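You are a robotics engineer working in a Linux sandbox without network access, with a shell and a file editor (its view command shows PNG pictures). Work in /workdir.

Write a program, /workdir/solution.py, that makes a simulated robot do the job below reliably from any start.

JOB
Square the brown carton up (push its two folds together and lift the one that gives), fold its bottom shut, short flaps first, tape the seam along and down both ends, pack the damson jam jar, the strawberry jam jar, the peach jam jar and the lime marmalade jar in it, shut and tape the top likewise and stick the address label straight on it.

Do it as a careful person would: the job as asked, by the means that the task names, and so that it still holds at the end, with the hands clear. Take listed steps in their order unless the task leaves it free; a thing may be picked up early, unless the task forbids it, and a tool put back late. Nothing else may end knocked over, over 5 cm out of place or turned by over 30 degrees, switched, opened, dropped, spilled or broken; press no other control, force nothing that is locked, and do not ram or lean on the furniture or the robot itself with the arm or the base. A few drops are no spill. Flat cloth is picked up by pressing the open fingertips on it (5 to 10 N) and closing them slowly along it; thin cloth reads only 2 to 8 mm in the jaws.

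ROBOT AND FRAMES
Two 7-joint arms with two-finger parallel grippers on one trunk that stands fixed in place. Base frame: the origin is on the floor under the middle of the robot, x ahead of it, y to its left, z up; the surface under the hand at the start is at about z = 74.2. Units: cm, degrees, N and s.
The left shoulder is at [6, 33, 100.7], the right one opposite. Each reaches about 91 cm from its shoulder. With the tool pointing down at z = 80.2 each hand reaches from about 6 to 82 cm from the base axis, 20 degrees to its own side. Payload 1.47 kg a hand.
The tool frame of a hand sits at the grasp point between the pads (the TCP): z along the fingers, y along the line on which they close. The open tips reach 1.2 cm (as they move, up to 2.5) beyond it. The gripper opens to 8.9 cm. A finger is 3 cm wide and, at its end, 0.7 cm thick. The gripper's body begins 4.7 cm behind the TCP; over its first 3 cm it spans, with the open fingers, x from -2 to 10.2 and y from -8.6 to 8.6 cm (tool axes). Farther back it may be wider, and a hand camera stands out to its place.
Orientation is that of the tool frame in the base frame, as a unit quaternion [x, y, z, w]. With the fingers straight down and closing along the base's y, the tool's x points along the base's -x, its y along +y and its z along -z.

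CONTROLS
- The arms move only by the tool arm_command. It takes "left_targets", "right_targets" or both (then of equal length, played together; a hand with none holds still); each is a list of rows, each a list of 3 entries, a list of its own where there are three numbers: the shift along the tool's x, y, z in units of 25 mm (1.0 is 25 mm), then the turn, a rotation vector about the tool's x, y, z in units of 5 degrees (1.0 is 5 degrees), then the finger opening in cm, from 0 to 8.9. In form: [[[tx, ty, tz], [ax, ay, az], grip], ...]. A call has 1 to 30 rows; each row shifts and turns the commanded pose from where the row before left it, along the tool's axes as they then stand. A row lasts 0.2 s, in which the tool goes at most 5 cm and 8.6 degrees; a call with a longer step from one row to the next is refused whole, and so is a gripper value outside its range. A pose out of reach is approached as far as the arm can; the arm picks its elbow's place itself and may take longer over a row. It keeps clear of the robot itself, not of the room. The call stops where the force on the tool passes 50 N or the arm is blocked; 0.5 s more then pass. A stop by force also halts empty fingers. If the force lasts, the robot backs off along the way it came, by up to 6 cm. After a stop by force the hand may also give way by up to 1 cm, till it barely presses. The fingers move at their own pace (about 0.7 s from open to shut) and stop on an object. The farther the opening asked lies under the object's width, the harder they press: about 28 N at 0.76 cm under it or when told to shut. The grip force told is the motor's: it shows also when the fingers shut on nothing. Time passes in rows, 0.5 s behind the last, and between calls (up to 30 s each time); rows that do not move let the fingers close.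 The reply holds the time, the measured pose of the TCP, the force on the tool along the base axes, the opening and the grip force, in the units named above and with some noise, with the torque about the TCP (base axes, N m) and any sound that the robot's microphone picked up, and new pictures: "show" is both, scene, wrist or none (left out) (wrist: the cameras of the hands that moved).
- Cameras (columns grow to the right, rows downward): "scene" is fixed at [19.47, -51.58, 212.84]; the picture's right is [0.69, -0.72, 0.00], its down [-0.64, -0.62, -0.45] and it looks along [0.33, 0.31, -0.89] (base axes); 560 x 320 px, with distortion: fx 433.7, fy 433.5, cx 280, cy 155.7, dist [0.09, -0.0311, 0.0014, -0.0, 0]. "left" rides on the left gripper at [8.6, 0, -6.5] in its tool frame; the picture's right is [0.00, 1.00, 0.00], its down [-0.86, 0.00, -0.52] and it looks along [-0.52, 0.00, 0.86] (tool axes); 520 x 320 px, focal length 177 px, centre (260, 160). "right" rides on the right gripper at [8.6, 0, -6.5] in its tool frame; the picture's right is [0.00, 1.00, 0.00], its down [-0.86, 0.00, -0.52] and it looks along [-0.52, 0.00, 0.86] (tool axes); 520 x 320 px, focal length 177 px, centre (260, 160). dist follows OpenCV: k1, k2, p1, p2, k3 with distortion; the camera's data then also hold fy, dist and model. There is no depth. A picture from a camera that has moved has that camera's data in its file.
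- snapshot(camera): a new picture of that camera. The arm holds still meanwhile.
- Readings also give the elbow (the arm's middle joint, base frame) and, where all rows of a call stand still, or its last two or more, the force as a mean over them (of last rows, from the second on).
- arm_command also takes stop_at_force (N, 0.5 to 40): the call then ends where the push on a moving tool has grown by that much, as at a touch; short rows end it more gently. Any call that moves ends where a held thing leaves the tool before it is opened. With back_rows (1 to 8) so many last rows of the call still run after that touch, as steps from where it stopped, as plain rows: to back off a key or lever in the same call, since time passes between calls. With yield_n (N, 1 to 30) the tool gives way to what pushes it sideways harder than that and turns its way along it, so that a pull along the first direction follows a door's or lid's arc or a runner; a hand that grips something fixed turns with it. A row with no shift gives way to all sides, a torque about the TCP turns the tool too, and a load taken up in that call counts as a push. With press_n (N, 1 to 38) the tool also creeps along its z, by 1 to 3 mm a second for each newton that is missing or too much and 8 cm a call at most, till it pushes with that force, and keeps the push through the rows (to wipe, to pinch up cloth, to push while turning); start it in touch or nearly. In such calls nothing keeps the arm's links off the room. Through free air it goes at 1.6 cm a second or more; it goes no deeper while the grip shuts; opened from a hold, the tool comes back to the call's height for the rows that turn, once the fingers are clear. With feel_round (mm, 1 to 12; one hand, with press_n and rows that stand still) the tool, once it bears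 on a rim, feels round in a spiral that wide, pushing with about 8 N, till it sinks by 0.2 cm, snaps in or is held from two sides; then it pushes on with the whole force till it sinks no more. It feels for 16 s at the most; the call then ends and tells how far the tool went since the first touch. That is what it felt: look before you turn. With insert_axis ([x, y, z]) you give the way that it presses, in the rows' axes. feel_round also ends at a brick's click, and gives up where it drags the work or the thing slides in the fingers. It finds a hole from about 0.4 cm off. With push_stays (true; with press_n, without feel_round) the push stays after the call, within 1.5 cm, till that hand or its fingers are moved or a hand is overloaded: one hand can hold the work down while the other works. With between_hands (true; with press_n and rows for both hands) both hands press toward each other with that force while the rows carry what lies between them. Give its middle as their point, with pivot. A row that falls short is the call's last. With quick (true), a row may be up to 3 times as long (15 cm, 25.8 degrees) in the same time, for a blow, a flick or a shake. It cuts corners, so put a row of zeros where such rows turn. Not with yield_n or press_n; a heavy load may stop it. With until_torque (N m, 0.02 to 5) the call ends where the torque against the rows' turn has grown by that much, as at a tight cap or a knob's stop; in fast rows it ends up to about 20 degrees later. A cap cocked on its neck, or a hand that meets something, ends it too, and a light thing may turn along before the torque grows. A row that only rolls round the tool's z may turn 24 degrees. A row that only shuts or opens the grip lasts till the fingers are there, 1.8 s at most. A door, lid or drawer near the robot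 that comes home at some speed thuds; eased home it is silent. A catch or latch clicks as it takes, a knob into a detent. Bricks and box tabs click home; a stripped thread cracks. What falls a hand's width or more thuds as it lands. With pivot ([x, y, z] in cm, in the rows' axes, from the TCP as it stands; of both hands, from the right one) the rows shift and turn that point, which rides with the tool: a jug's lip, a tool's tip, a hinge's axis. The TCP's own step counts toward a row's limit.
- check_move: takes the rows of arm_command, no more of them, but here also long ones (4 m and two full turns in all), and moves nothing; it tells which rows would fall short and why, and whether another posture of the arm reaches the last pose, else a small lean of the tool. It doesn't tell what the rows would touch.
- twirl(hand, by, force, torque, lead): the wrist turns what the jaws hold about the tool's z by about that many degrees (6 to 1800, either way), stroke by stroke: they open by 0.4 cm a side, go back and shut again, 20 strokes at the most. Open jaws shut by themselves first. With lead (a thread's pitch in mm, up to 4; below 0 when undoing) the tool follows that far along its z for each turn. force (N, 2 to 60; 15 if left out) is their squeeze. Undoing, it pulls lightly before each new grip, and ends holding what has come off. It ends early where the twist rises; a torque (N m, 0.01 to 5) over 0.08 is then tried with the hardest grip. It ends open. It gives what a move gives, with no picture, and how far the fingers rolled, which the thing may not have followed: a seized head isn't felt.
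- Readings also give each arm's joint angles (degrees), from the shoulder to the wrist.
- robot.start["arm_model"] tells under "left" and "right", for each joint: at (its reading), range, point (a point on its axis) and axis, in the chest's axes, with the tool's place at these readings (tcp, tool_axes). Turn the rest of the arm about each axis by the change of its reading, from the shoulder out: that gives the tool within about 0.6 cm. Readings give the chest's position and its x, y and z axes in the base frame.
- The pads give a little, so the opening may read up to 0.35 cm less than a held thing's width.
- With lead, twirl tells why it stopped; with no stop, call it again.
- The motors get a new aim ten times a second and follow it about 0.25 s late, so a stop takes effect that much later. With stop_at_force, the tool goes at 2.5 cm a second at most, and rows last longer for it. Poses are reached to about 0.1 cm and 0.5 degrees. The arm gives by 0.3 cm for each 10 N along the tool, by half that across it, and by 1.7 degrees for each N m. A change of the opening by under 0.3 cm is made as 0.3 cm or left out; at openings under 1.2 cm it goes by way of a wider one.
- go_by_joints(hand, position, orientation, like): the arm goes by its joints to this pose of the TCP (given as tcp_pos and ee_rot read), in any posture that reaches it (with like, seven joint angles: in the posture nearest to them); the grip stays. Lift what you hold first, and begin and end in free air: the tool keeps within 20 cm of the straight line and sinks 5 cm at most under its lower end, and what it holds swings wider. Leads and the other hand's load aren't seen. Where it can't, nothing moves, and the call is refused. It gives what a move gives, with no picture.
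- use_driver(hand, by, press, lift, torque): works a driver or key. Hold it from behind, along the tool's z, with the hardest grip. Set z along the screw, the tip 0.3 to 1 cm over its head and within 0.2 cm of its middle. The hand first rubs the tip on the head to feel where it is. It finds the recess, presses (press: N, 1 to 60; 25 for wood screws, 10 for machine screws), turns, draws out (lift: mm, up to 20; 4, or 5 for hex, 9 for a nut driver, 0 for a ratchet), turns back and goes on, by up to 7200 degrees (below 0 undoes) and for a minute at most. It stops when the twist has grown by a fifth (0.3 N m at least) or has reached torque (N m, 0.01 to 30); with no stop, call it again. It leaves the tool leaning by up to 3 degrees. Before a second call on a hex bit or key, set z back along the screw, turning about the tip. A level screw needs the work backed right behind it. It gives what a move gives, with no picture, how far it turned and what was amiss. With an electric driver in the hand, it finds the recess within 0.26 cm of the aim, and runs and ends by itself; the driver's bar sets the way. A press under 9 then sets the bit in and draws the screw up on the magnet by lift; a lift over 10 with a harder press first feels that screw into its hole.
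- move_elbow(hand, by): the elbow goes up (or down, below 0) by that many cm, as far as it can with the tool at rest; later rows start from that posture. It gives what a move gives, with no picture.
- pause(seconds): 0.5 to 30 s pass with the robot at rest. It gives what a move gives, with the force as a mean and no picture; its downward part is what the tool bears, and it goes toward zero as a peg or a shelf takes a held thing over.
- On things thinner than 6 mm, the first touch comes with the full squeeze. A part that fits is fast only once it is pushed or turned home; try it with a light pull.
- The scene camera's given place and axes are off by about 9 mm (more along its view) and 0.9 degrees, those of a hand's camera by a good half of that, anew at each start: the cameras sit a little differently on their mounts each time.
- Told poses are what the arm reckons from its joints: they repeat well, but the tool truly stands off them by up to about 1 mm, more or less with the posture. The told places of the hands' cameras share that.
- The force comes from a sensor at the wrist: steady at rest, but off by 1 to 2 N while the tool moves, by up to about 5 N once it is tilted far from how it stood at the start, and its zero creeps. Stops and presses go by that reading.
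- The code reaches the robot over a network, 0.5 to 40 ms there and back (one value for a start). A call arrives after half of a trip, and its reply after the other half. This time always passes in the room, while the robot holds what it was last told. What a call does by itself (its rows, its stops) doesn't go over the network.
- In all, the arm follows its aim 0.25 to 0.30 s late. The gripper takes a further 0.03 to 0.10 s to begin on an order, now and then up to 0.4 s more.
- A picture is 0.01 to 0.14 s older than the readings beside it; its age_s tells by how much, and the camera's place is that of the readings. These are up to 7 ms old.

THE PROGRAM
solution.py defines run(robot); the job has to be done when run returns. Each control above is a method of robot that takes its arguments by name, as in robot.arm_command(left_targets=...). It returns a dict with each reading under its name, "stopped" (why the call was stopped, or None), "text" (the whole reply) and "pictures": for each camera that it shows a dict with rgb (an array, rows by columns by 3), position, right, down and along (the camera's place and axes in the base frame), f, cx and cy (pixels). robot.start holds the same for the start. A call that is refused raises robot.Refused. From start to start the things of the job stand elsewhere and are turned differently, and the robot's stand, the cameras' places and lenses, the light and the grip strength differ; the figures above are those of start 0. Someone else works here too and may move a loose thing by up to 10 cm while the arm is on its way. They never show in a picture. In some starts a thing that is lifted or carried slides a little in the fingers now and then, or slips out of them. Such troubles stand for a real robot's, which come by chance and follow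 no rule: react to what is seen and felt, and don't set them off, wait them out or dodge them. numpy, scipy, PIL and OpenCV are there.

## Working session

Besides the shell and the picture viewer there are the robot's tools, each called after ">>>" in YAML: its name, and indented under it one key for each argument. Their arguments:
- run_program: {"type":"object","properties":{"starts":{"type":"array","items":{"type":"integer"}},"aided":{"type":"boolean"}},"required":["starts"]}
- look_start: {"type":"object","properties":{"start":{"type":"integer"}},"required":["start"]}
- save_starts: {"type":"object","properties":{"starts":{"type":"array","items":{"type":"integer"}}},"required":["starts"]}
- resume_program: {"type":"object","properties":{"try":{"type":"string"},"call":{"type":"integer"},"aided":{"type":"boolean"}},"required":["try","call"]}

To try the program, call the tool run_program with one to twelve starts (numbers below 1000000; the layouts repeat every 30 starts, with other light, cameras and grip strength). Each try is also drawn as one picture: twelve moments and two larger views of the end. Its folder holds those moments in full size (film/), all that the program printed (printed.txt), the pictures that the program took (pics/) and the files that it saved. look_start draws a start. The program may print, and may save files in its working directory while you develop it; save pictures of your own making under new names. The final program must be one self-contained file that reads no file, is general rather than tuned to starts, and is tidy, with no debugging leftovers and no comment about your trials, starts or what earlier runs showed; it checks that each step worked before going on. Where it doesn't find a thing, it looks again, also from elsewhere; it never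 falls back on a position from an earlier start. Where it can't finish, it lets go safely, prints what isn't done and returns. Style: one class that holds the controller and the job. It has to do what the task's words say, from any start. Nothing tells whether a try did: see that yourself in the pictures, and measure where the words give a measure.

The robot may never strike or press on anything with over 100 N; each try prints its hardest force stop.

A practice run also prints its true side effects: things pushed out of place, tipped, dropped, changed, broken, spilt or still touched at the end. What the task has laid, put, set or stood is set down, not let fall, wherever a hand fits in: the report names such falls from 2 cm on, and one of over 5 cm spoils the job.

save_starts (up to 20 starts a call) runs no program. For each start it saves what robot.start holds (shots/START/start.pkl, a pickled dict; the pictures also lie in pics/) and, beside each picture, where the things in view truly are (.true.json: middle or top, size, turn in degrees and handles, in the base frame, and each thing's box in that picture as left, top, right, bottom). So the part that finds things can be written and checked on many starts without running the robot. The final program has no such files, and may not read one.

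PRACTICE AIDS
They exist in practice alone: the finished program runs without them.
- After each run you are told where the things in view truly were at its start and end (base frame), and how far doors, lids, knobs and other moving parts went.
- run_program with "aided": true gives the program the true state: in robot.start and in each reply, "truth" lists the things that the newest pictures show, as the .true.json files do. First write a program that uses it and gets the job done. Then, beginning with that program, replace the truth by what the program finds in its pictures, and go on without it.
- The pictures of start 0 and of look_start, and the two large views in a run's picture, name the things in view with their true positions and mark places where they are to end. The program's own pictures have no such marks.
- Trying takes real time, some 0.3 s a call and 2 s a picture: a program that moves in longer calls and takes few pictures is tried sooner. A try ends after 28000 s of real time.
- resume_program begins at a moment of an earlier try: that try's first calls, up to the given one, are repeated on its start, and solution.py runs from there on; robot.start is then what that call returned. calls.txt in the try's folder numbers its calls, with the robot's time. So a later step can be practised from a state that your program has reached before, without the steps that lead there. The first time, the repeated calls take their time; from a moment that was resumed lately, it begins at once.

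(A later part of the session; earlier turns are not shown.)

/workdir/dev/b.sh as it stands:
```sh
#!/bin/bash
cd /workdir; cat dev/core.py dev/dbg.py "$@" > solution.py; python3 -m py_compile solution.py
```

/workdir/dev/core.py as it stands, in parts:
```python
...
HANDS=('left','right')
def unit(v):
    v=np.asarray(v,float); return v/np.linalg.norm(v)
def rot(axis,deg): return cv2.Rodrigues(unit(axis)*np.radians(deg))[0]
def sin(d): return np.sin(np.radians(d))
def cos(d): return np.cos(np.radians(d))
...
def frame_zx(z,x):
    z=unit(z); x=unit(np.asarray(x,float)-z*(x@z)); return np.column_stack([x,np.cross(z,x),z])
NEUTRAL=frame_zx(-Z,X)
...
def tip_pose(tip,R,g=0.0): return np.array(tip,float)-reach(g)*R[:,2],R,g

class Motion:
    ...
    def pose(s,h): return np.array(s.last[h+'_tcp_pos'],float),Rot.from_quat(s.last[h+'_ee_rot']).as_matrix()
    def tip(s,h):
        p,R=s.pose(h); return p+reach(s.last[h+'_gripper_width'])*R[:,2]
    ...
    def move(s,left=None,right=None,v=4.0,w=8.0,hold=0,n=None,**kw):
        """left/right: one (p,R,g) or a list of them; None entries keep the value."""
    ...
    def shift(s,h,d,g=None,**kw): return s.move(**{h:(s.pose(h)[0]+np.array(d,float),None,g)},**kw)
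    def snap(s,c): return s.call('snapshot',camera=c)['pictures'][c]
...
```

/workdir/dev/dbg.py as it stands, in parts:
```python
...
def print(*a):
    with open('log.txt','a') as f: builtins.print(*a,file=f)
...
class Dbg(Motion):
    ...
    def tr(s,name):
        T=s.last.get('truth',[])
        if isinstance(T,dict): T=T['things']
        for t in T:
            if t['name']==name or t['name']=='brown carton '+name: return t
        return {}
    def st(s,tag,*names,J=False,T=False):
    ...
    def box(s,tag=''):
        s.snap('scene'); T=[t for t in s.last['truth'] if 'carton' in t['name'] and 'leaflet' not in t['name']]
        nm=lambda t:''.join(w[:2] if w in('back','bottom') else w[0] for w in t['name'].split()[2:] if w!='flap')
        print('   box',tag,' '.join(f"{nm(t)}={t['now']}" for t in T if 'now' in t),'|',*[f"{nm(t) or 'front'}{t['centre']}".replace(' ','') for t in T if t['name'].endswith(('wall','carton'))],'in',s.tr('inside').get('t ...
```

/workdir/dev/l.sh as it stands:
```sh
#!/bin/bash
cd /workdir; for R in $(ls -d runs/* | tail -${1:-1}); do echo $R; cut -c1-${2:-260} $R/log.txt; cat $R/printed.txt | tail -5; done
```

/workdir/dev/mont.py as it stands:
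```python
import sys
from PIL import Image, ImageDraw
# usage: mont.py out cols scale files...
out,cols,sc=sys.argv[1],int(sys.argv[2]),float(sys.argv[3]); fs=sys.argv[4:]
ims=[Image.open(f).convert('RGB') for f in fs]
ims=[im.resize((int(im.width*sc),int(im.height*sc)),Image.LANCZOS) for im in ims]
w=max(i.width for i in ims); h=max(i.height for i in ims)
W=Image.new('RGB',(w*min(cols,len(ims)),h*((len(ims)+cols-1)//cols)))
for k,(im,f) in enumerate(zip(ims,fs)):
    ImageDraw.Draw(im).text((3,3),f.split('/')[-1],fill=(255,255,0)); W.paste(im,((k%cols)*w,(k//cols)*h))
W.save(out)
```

>>> resume_program:
  try: "023_start0"
  call: 32
  aided: true

```text
start 0: the program ran to its end; ended at 74 s after 15 calls; force stops 0; side effects: none; picture: runs/024_start0/film.png
truly, at the start (base frame, cm): brown carton middle [60.0, -11.0, 74.4], turned -90.0 degrees; damson jam jar middle [53.1, 16.0, 77.1], turned -117.0 degrees; brown carton inside top [56.0, -11.0, 81.5], turned -90.0 degrees; strawberry jam jar middle [47.0, 5.7, 77.2], turned 133.0 degrees; peach jam jar middle [49.5, 25.4, 77.1], turned 138.0 degrees; lime marmalade jar middle [63.3, 19.9, 77.1], turned 174.0 degrees; address label middle [71.0, 13.0, 81.5], turned -90.0 degrees; brown carton left bottom flap middle [52.3, -8.0, 75.0], turned to 0.0 degrees (shut 90.0, open 0.0); brown carton front bottom flap middle [51.9, -11.0, 74.4], turned to 0.0 degrees (shut 90.0, open 0.0); brown carton back bottom flap middle [51.9, -25.0, 75.3], turned to 0.0 degrees (shut 90.0, open 0.0); brown carton left wall middle [60.0, -8.0, 75.0], turned to 2.0 degrees (shut 90.0, open 0.0); brown carton back wall middle [60.0, -25.0, 75.3], turned to 178.0 degrees (shut 90.0, open 0.0); brown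 carton left top flap middle [67.7, -8.0, 75.0], turned to 0.0 degrees (shut 90.0, open 0.0); brown carton front top flap middle [68.1, -11.0, 74.4], turned to 0.0 degrees (shut 90.0, open 0.0); brown carton back top flap middle [68.1, -25.0, 75.3], turned to 0.0 degrees (shut 90.0, open 0.0)
truly, at the end (base frame, cm): brown carton middle [48.5, -13.8, 85.8], turned -89.0 degrees; damson jam jar middle [53.1, 16.0, 77.1], turned -117.0 degrees; brown carton inside top [55.6, -13.7, 89.8], turned -89.0 degrees; strawberry jam jar middle [47.0, 5.7, 77.2], turned 133.0 degrees; peach jam jar middle [49.5, 25.4, 77.1], turned 138.0 degrees; address label middle [71.0, 13.0, 81.5], turned -90.0 degrees; brown carton left bottom flap middle [55.5, -3.6, 93.6], turned to 0.0 degrees (shut 90.0, open 0.0); brown carton right bottom flap middle [55.7, -24.0, 93.6], turned to -0.0 degrees (shut 90.0, open 0.0); brown carton left wall middle [55.5, -3.6, 85.8], turned to 89.2 degrees (shut 90.0, open 0.0); brown carton right wall middle [55.8, -24.0, 85.8], turned to 89.2 degrees (shut 90.0, open 0.0); brown carton front bottom flap middle [48.5, -13.8, 94.0], turned to 0.1 degrees (shut 90.0, open 0.0); brown carton back bottom flap middle [62.8, -13.8, 94.0], turned to 0.0 degrees (shut 90.0, open 0.0); brown carton left top flap middle [55.5, -3.6, 78.1], turned to 0.0 degrees (shut 90.0, open 0.0); brown carton right top flap middle [55.7, -24.0, 78.1], turned to -0.0 degrees (shut 90.0, open 0.0); brown carton back wall middle [62.8, -13.8, 85.8], turned to 90.8 degrees (shut 90.0, open 0.0); brown carton front top flap middle [48.5, -13.8, 77.7], turned to 0.2 degrees (shut 90.0, open 0.0)
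truly, parts that move: brown carton left bottom flap turns from 90 (shut) to 0 (open) degrees: 0 at the start, 0 to 0 on the way, 0 at the end; brown carton front bottom flap turns from 90 (shut) to 0 (open) degrees: 0 at the start, 0 to 0.1 on the way, 0.1 at the end; brown carton back bottom flap turns from 90 (shut) to 0 (open) degrees: 0 at the start, 0 to 0 on the way, 0 at the end; brown carton left wall turns from 90 (shut) to 0 (open) degrees: 2 at the start, 2 to 135 on the way, 89.2 at the end; brown carton back wall turns from 90 (shut) to 0 (open) degrees: 178 at the start, 45 to 178 on the way, 90.8 at the end; brown carton left top flap turns from 90 (shut) to 0 (open) degrees: 0 at the start, 0 to 0 on the way, 0 at the end; brown carton front top flap turns from 90 (shut) to 0 (open) degrees: 0 at the start, 0 to 0.2 on the way, 0.2 at the end; brown carton back top flap turns from 90 (shut) to 0 (open) degrees: 0 at the start, -0.4 to 0 on the way, -0.4 at the end
```

```bash
cd /workdir && dev/l.sh 1 300; python3 dev/mont.py v/a.png 3 0.8 $(ls runs/024_start0/pics/*.png | tail -6)
```

```text
runs/024_start0
2 pre L [58.0,1.3,83.5] F [0.2,-0.4,0.2] w4.0 [-36,70,52,131,-41,-41,-113] R [58.0,-26.2,83.5] F [1.5,-0.7,0.2] w4.0 [87,-85,-107,139,2,8,-176]
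4 clamp L [58.2,-1.4,83.6] F [-0.5,9.5,2.5] w4.0 R [58.3,-23.8,83.6] F [0.7,-10.4,1.6] w4.0
   box  rw=89.9 lw=89.9 rbo=-0.0 lbo=0.0 lt=0.0 rt=-0.0 baw=90.1 babo=0.0 bat=0.0 fbo=0.1 | front[57.2,-12.5,74.4] rw[57.2,-22.7,81.6] lw[57.2,-2.4,81.6] baw[57.2,-12.5,88.7] in None None
half 10.319589661267 [ 57.13 -12.6   84.03]
6 turned L [58.1,-2.8,88.8] F [-0.5,10.3,0.4] w4.0 [-33,63,69,96,0,47,-62] R [57.9,-25.1,88.8] F [0.3,-10.5,0.5] w4.0 [122,-53,-119,93,9,74,-83]
   box  rw=89.8 lw=89.8 rbo=-0.0 lbo=0.0 lt=0.0 rt=-0.0 baw=90.2 babo=0.0 bat=0.0 | front[48.7,-13.8,89.9] rw[55.9,-24.1,89.9] lw[55.9,-3.7,90.0] baw[63.1,-13.9,89.9] in [55.9, -13.9, 93.9] -90.0
8 low L [58.1,-2.7,85.3] F [-0.5,10.3,0.6] w4.0 R [57.9,-25.1,85.3] F [0.2,-10.8,0.0] w4.0
9 down L [58.1,-2.6,84.6] F [-0.7,11.1,2.1] w4.0 R [58.0,-25.0,84.8] F [0.3,-9.8,4.1] w4.0
   box  rw=89.8 lw=89.8 rbo=-0.0 lbo=0.0 lt=0.0 rt=-0.0 baw=90.2 babo=0.0 bat=0.0 | front[48.7,-13.7,85.8] rw[55.9,-23.9,85.8] lw[55.9,-3.6,85.8] baw[63.1,-13.8,85.8] in [55.9, -13.8, 89.8] -90.0
11 rel L [57.8,0.0,84.6] F [-0.5,-0.3,0.6] w4.0 R [57.8,-27.8,84.6] F [0.1,-0.3,0.9] w4.0
   box  lbo=0.0 rbo=-0.0 lw=89.2 rw=89.2 fbo=0.1 babo=0.0 lt=0.0 rt=-0.0 baw=90.8 | front[48.5,-13.8,85.8] lw[55.5,-3.6,85.8] rw[55.8,-24.0,85.8] baw[62.8,-13.8,85.8] in [55.6, -13.7, 89.8] -89.0
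```

View /workdir/v/a.png

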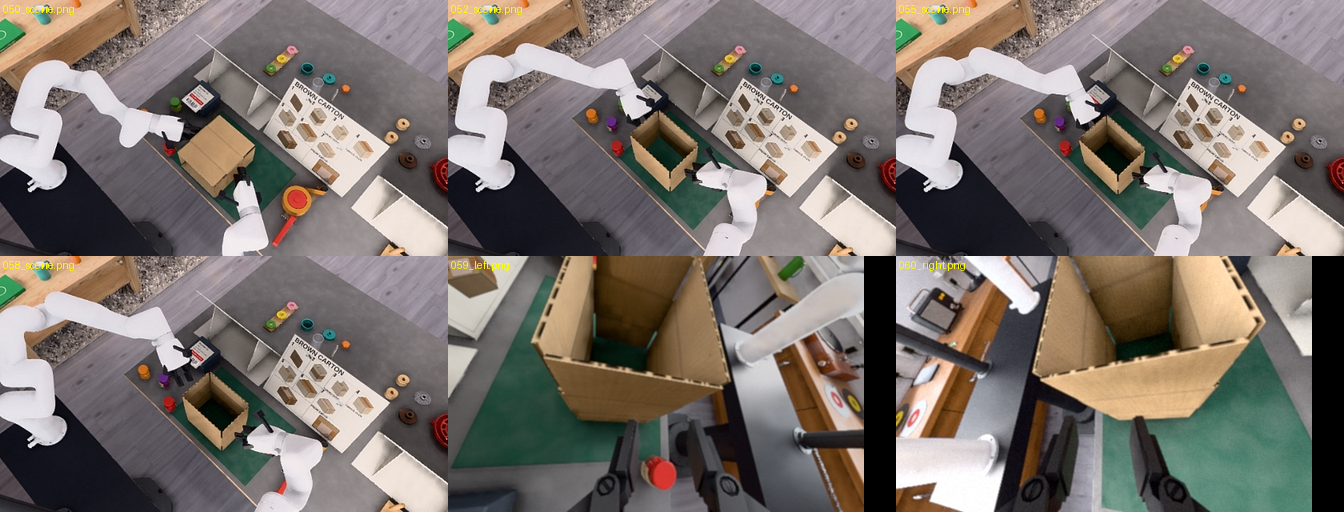

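```bash
cd /workdir
cat > dev/e13.py <<'EOF'
SIDE={'left':1,'right':-1}
def clamp_pose(h,c,ax,al,half):
    f=np.cross(ax,Z); r=cos(al)*Z+sin(al)*f; R=frame_zx(-SIDE[h]*ax*cos(40)-r*sin(40),cos(al)*f-sin(al)*Z)
    return tip_pose(c+SIDE[h]*ax*half-0.7*R[:,1]*np.sign(R[:,1]@r),R,0)
def turn(b,c0,ax0,half,c1,ax1,zs):
    P=lambda c,ax,al,d:{h:clamp_pose(h,c,ax,al,half+d) for h in HANDS}
    b.move(**P(c0+12*Z,ax0,-70,3)); b.move(**P(c0,ax0,-70,2.5),v=3); b.st('pre',J=True)
    b.move(**P(c0,ax0,-70,0.3),v=0.6)
    b.move(left=(None,),right=(None,),n=8,press_n=10,between_hands=True); b.st('clamp')
    pts=[b.tip(h)-clamp_pose(h,c0,ax0,-70,half)[0]-2.5*b.pose(h)[1][:,2]+c0+SIDE[h]*ax0*half for h in HANDS]; half=(pts[0]-pts[1])@ax0/2; c0=(pts[0]+pts[1])/2; print('half',half,c0)
    way=[]
    for f in np.linspace(0,1,13):
        c=c0+(c1-c0)*f; c[2]=zs; way.append(P(c,unit(ax0+(ax1-ax0)*f),-70+90*f,0))
    b.move(**{h:[w[h] for w in way] for h in HANDS},v=2,press_n=10,between_hands=True); b.st('turned',J=True)
    b.move(**{h:(b.pose(h)[0]+(c1[2]+0.8-zs)*Z,) for h in HANDS},v=2,press_n=10,between_hands=True)
    b.move(**{h:(b.pose(h)[0]-0.85*Z,) for h in HANDS},v=0.3); b.st('down')
    b.move(**{h:(b.pose(h)[0]+SIDE[h]*3.5*ax1,) for h in HANDS},v=0.6)
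    b.move(**{h:(b.pose(h)[0]+14*Z-4*X,) for h in HANDS}); b.box()
def centre(b):
    b.snap('scene'); return (np.array(b.tr('left wall')['centre'])+b.tr('right wall')['centre'])/2
def swivel(b,c0,yaw0,c1,yaw1):
    def P(f,dz,g):
        G=rot(Z,yaw0+(yaw1-yaw0)*f); c=c0+(c1-c0)*f
        return tip_pose(c-7.19*G[:,1]+(7.6+dz)*Z,G@NEUTRAL,g)
    b.move(left=([42,18,105],NEUTRAL),right=[(b.pose('right')[0]+6*Z,),P(0,9,4)]); b.move(right=P(0,0,4),v=3); b.move(right=(None,None,0),n=4); b.st('pinch',J=True)
    p,R=b.pose('right'); d=(p-P(0,0,4)[0])[2]; way=[]
    for f in np.linspace(0,1,9):
        q,Q,_=P(f,0,4); way.append((q+d*Z,Q,0))
    b.move(right=way,v=1.5,w=5); b.st('swivelled',J=True); b.move(right=(None,None,4),n=3); b.shift('right',9*Z); b.box()
def on_flap(c,out,half,hz,along,R,r,phi,finger=None):
    d=cos(phi)*Z-sin(phi)*out; n=cos(phi)*out+sin(phi)*Z
    thick=0.35 if finger is not None else 0.7
    p=c+out*half+hz*Z+along+r*d+n*(0.38+1.5*abs(n@R[:,0])+thick*abs(n@R[:,1]))
    return tip_pose(p,R,0) if finger is None else tip_pose(p-out*(finger/2+0.35),R,finger)
def up(P,dz): return (P[0]+dz*Z,)+tuple(P[1:])
def shut(b,c,beta):
    u=rot(Z,-beta)@X; v=np.cross(Z,u); RL=frame_zx(sin(50)*u-cos(50)*Z,Z); RR=frame_zx(-Z,-v)
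    near=lambda phi:on_flap(c,-u,10,4.2,1.4*v,RL,np.interp(phi,[0,80],[5,3.4]),phi)
    far=lambda phi:on_flap(c,u,10,4.2,-2.3*v,RR,5.2,phi,8.9)
    b.move(left=[up(near(-20),12),near(-20)],right=[up(far(-20),10),far(-20)]); b.st('ready',J=True)
    for phis in((0,15,30,45),(60,75,84)):
        b.move(left=[near(p) for p in phis],right=[far(min(p,60)) for p in phis],v=1.2); b.st('short'); b.box()
    b.move(right=[far(p) for p in(70,80,91)],v=1); b.st('both'); b.box()
    lf=lambda phi,s=-6,r=5:on_flap(c,v,7,4.58,s*u,RL,r,phi)
    p0=b.pose('left')[0]
    b.move(left=[(p0-7*u+5*Z,),(p0-7*u+5*Z+9*v,),lf(-20)],v=3); b.st('round',J=True)
    for phis in((0,15,30,45),(60,75,86)):
        b.move(left=[lf(p) for p in phis],v=1.2); b.st('left long'); b.box()
    rf=lambda phi:on_flap(c,-v,7,4.58,5*u,RR,4.6,phi)
    b.shift('right',11*Z,v=2); b.box()
    b.move(right=[up(rf(-20),7),rf(-20)],v=3)
    for phis in((0,15,30,45),(60,75,89)):
        b.move(right=[rf(p) for p in phis],v=1.2); b.st('right long'); b.box()
    hold=lambda dz,t,g:tip_pose(c-6.5*u+t*v+(4.96+dz)*Z+1.5*RL[:,0],RL,g)
    b.move(left=[hold(0.6,2,0),hold(0.6,0,4.5)],n=3); b.move(left=hold(-0.1,0,4.5),v=0.4); b.st('hold',J=True)
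    b.shift('right',12*Z); b.box(); b.snap('right'); b.snap('left')
def run(robot):
    b=Dbg(robot)
    turn(b,np.array([56.9,-12.5,83]),Y,10.4,np.array([57.4,-15,85.78]),Y,90)
    c=centre(b); swivel(b,c,-90,np.array([56,-17,c[2]]),-23)
    c=centre(b); shut(b,c,23)
EOF
dev/b.sh dev/e13.py
```

```text
(no output)
```

>>> resume_program:
  try: "023_start0"
  call: 32
  aided: true

```text
start 0: the program ran to its end; ended at 114 s after 44 calls; force stops 1, the hardest at 53 N; side effects: none; picture: runs/025_start0/film.png
truly, at the start (base frame, cm): brown carton middle [60.0, -11.0, 74.4], turned -90.0 degrees; damson jam jar middle [53.1, 16.0, 77.1], turned -117.0 degrees; brown carton inside top [56.0, -11.0, 81.5], turned -90.0 degrees; strawberry jam jar middle [47.0, 5.7, 77.2], turned 133.0 degrees; peach jam jar middle [49.5, 25.4, 77.1], turned 138.0 degrees; lime marmalade jar middle [63.3, 19.9, 77.1], turned 174.0 degrees; address label middle [71.0, 13.0, 81.5], turned -90.0 degrees; brown carton left bottom flap middle [52.3, -8.0, 75.0], turned to 0.0 degrees (shut 90.0, open 0.0); brown carton front bottom flap middle [51.9, -11.0, 74.4], turned to 0.0 degrees (shut 90.0, open 0.0); brown carton back bottom flap middle [51.9, -25.0, 75.3], turned to 0.0 degrees (shut 90.0, open 0.0); brown carton left wall middle [60.0, -8.0, 75.0], turned to 2.0 degrees (shut 90.0, open 0.0); brown carton back wall middle [60.0, -25.0, 75.3], turned to 178.0 degrees (shut 90.0, open 0.0); brown carton left top flap middle [67.7, -8.0, 75.0], turned to 0.0 degrees (shut 90.0, open 0.0); brown carton front top flap middle [68.1, -11.0, 74.4], turned to 0.0 degrees (shut 90.0, open 0.0); brown carton back top flap middle [68.1, -25.0, 75.3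], turned to 0.0 degrees (shut 90.0, open 0.0)
truly, at the end (base frame, cm): brown carton middle [56.0, -32.3, 85.8], turned 8.0 degrees; damson jam jar middle [53.1, 16.0, 77.1], turned -117.0 degrees; brown carton inside top [55.0, -25.2, 89.8], turned 8.0 degrees; strawberry jam jar middle [47.0, 5.6, 77.2], turned 131.0 degrees; peach jam jar middle [49.5, 25.4, 77.1], turned 138.0 degrees; lime marmalade jar middle [63.3, 19.9, 77.1], turned 174.0 degrees; address label middle [71.0, 13.0, 81.5], turned -90.0 degrees; brown carton back bottom flap middle [54.5, -18.4, 94.0], turned to 6.3 degrees (shut 90.0, open 0.0); brown carton back wall middle [54.5, -18.0, 85.8], turned to 91.9 degrees (shut 90.0, open 0.0); brown carton left bottom flap middle [47.8, -26.2, 92.3], turned to 49.1 degrees (shut 90.0, open 0.0); brown carton left wall middle [45.1, -26.5, 85.8], turned to 88.0 degrees (shut 90.0, open 0.0); brown carton back top flap middle [54.4, -17.8, 77.7], turned to -2.9 degrees (shut 90.0, open 0.0); brown carton right bottom flap middle [61.8, -24.1, 90.6], turned to 80.6 degrees (shut 90.0, open 0.0); brown carton front bottom flap middle [56.0, -32.3, 93.9], turned to -0.3 degrees (shut 90.0, open 0.0); brown carton left top flap middle [45.1, -26.5, 78.1], turned to -0.3 degrees (shut 90.0, open 0.0); brown carton right wall middle [65.3, -23.7, 85.8], turned to 88.0 degrees (shut 90.0, open 0.0)
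truly, parts that move: brown carton left bottom flap turns from 90 (shut) to 0 (open) degrees: 0 at the start, 0 to 80 on the way, 49.1 at the end; brown carton front bottom flap turns from 90 (shut) to 0 (open) degrees: 0 at the start, -8 to 2 on the way, -0.3 at the end; brown carton back bottom flap turns from 90 (shut) to 0 (open) degrees: 0 at the start, -6.1 to 31.1 on the way, 6.3 at the end; brown carton left wall turns from 90 (shut) to 0 (open) degrees: 2 at the start, 2 to 91.6 on the way, 88 at the end; brown carton back wall turns from 90 (shut) to 0 (open) degrees: 178 at the start, 88.4 to 178 on the way, 91.9 at the end; brown carton left top flap turns from 90 (shut) to 0 (open) degrees: 0 at the start, -0.3 to 0 on the way, -0.3 at the end; brown carton front top flap turns from 90 (shut) to 0 (open) degrees: 0 at the start, -0.8 to 13.7 on the way, 13.7 at the end; brown carton back top flap turns from 90 (shut) to 0 (open) degrees: 0 at the start, -11.7 to 5.8 on the way, -2.9 at the end
```

```bash
cd /workdir && dev/l.sh 1 230; python3 dev/mont.py v/a.png 4 0.65 $(ls runs/025_start0/pics/*.png | tail -12)
```

```text
runs/025_start0
2 pre L [57.4,0.8,82.8] F [0.4,-0.4,0.4] w0.0 [-15,32,37,130,142,48,-166] R [57.4,-25.8,82.8] F [1.2,-0.5,0.5] w0.0 [106,-42,-121,135,90,40,-149]
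4 clamp L [57.6,-2.0,82.9] F [-0.1,9.9,5.9] w0.0 R [57.6,-23.1,82.9] F [0.2,-10.4,2.3] w0.0
half 10.109937565421978 [ 57.06 -12.53  83.09]
5 turned L [57.3,-4.5,89.3] F [-0.6,8.9,0.2] w0.0 [-6,37,32,93,41,56,4] R [57.3,-25.5,89.5] F [0.1,-9.7,0.3] w0.0 [132,-39,-134,95,21,77,-4]
7 down L [57.4,-4.5,85.1] F [-0.4,10.3,1.9] w0.0 R [57.4,-25.5,85.4] F [1.1,-10.4,4.5] w0.0
   box  lbo=0.0 rbo=-0.0 lw=87.5 rw=87.5 fbo=0.1 babo=0.0 baw=92.5 lt=0.0 rt=-0.0 | front[48.5,-14.9,85.8] lw[55.4,-4.7,85.8] rw[56.0,-25.1,85.8] baw[62.9,-15.0,85.8] in [55.7, -14.6, 89.8] -88.0
14 pinch L [42.1,17.9,102.5] F [0.0,0.2,0.1] w0.0 [-14,-20,31,120,11,77,12] R [48.5,-14.8,93.3] F [-0.1,-0.4,0.3] w0.4 [129,2,-107,119,3,61,110]
15 swivelled L [42.1,17.9,102.5] F [0.1,0.2,0.1] w0.0 [-14,-20,31,120,11,77,12] R [53.2,-23.6,93.3] F [-0.1,-0.2,0.4] w0.4 [130,-6,-117,114,-6,62,38]
   box  fbo=0.0 lbo=0.0 rbo=-0.0 babo=0.0 lw=83.5 rw=83.5 baw=96.5 ft=0.6 lt=0.0 | front[53.3,-23.6,85.8] lw[47.5,-13.4,85.8] rw[66.2,-21.3,85.8] baw[60.3,-11.1,85.8] in [56.1, -17.0, 89.8] -23.0
20 ready L [45.1,-10.8,94.0] F [0.6,0.0,0.0] w0.0 [-44,-30,97,137,7,-2,34] R [62.9,-22.3,94.5] F [-0.1,-0.5,0.2] w8.8 [154,-28,-133,89,-21,71,136]
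21 short L [50.4,-13.3,93.6] F [-5.9,3.3,6.8] w0.0 R [58.1,-20.5,94.3] F [5.3,-3.1,1.8] w8.9
   box  lbo=39.6 rbo=32.7 fbo=-5.9 lw=79.1 babo=-4.0 rw=79.1 baw=100.9 lt=0.0 ft=0.6 | front[52.1,-22.9,85.8] lw[47.5,-12.5,85.8] rw[65.5,-22.0,85.8] baw[60.9,-11.6,85.8] in [55.4, -16.6, 89.8] -27.0
23 short L [51.4,-13.5,92.7] F [-6.1,4.2,18.9] w0.0 R [56.8,-20.0,93.1] F [4.8,-4.6,3.4] w8.9
   box  lbo=62.6 fbo=-8.0 rbo=55.8 lw=83.3 babo=-5.6 rw=83.3 baw=96.7 lt=0.0 ft=-0.0 | front[52.6,-23.2,85.8] lw[47.8,-12.4,85.8] rw[65.7,-22.3,85.8] baw[60.9,-11.5,85.8] in [56.1, -16.9, 89.8] -29.0
25 both L [51.5,-13.3,92.2] F [-2.6,3.7,10.7] w0.0 R [56.4,-19.6,91.1] F [6.7,-6.8,14.5] w9.1
   box  lbo=74.8 fbo=-4.7 rbo=77.0 lw=86.2 babo=-6.1 baw=93.8 rw=86.2 ft=-0.8 lt=0.0 | front[52.7,-23.2,85.8] lw[47.7,-12.2,85.8] baw[60.5,-11.1,85.8] rw[65.5,-22.1,85.8] in [56.2, -16.9, 89.8] -29.0
27 round L [55.1,-5.7,94.1] F [-3.7,3.9,2.6] w0.0 [-77,-21,115,131,-1,-8,26] R [55.9,-19.2,90.4] F [1.6,-2.2,6.5] w9.0 [149,-18,-129,110,-16,59,139]
28 left long L [53.4,-10.4,95.2] F [-0.3,7.0,4.4] w0.0 R [55.8,-19.4,90.3] F [-0.4,-4.7,6.0] w9.0
   box  rbo=86.2 babo=16.6 fbo=-1.3 lbo=79.5 baw=92.1 rw=87.9 lw=87.9 ft=4.2 bat=-1.4 | front[52.4,-25.3,85.8] baw[58.0,-12.0,85.8] rw[64.7,-22.3,85.8] lw[45.7,-15.0,85.8] in [54.9, -18.6, 89.8] -21.0
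30 left long L [52.6,-12.9,93.4] F [1.6,10.3,19.8] w0.0 R [55.7,-19.5,90.2] F [-1.6,-7.8,5.1] w9.0
   box  babo=31.1 rbo=88.2 lbo=80.0 baw=92.8 fbo=-1.3 rw=87.2 lw=87.2 bat=-7.7 ft=13.7 | front[52.0,-27.1,85.7] baw[57.1,-13.7,85.8] rw[64.2,-23.5,85.7] lw[44.9,-17.2,85.7] in [54.2, -20.3, 89.7] -18.0
  !! 32 stopped in row 3 (right hand): the held thing left the tool; the commanded pose is now the measured one [] [[148.3, -13.9, -128.5, 106.6, -11.7, 65.7, 136.0]]
   box  babo=23.7 rbo=87.9 lbo=76.7 fbo=-1.3 baw=92.7 lw=87.3 rw=87.3 bat=-1.4 lt=0.0 | front[52.1,-28.1,85.8] baw[56.9,-14.5,85.8] lw[44.7,-18.3,85.8] rw[64.3,-24.2,85.8] in [54.2, -21.2, 89.8] -17.0
  !! 34 stopped in row 8 (right hand): the force on the tool passed its limit at 53 N (the readings are from after the stop); the commanded pose is now the me [] [[138.8, -12.0, -129.2, 102.2, -11.0, 69.3, 125.9]]
35 right long L [52.7,-13.2,94.2] F [0.0,-0.1,4.5] w0.0 R [59.6,-23.8,94.4] F [0.1,-1.0,0.2] w0.0
   box  rbo=72.1 babo=7.4 fbo=-0.3 lbo=63.3 baw=90.7 rw=89.3 lw=89.3 bat=4.8 rt=-0.0 | front[54.1,-29.3,85.9] baw[56.3,-15.1,85.8] rw[65.2,-23.7,85.8] lw[45.1,-20.7,85.8] in [55.1, -22.2, 89.8] -8.0
37 right long L [52.7,-13.2,94.2] F [0.2,0.0,4.1] w0.0 R [60.5,-21.4,91.0] F [-0.9,0.3,1.7] w0.0
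   box  rbo=80.8 babo=8.3 rw=88.6 lbo=61.6 fbo=-0.3 baw=91.4 lw=88.6 rt=-0.0 bat=5.8 | front[53.9,-29.2,85.8] rw[65.2,-23.5,85.8] baw[56.3,-15.0,85.8] lw[45.0,-20.6,85.8] in [54.9, -22.1, 89.8] -8.0
40 hold L [51.3,-15.4,90.4] F [0.7,0.4,-0.3] w4.4 [-73,-37,120,121,5,-3,35] R [60.4,-21.3,91.0] F [-0.7,-0.7,1.3] w0.0 [151,-25,-131,98,-20,65,138]
   box  babo=6.3 baw=91.9 lbo=49.1 lw=88.0 bat=-2.9 rbo=80.6 fbo=-0.3 lt=-0.3 rw=88.0 | front[56.0,-32.3,85.8] baw[54.5,-18.0,85.8] lw[45.1,-26.5,85.8] rw[65.3,-23.7,85.8] in [55.0, -25.2, 89.8] 8.0
```

View /workdir/v/a.png

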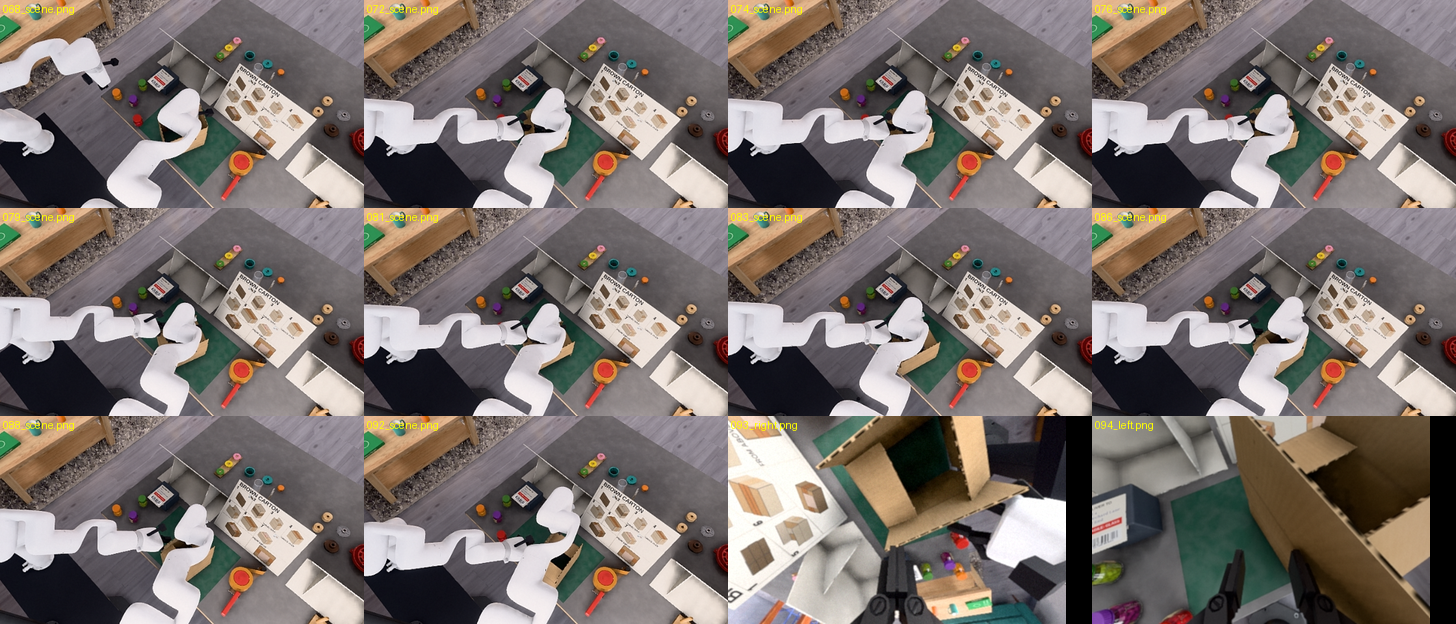

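```bash
cd /workdir; ls dev runs v | head -120
```

```text
dev:
b.sh
core.py
dbg.py
e1.py
e10.py
e11.py
e12.py
e13.py
e2.py
e3.py
e4.py
e5.py
e6.py
e7.py
e8.py
e9.py
kin.py
l.sh
lib0.py
mont.py
off.py
vis.py

runs:
002_start1
004_start0
005_start0
006_start0
007_start0
008_start0
009_start0
010_start0
011_start0
012_start0
013_start0
014_start0
015_start0
016_start0
017_start0
018_start0
019_start0
020_start0
021_start0
022_start0
023_start0
024_start0
025_start0

v:
a.png
all_scene0.png
all_scene1.png
all_scene2.png
b.png
s0_left.png
s0_right.png
s0_scene.png
```

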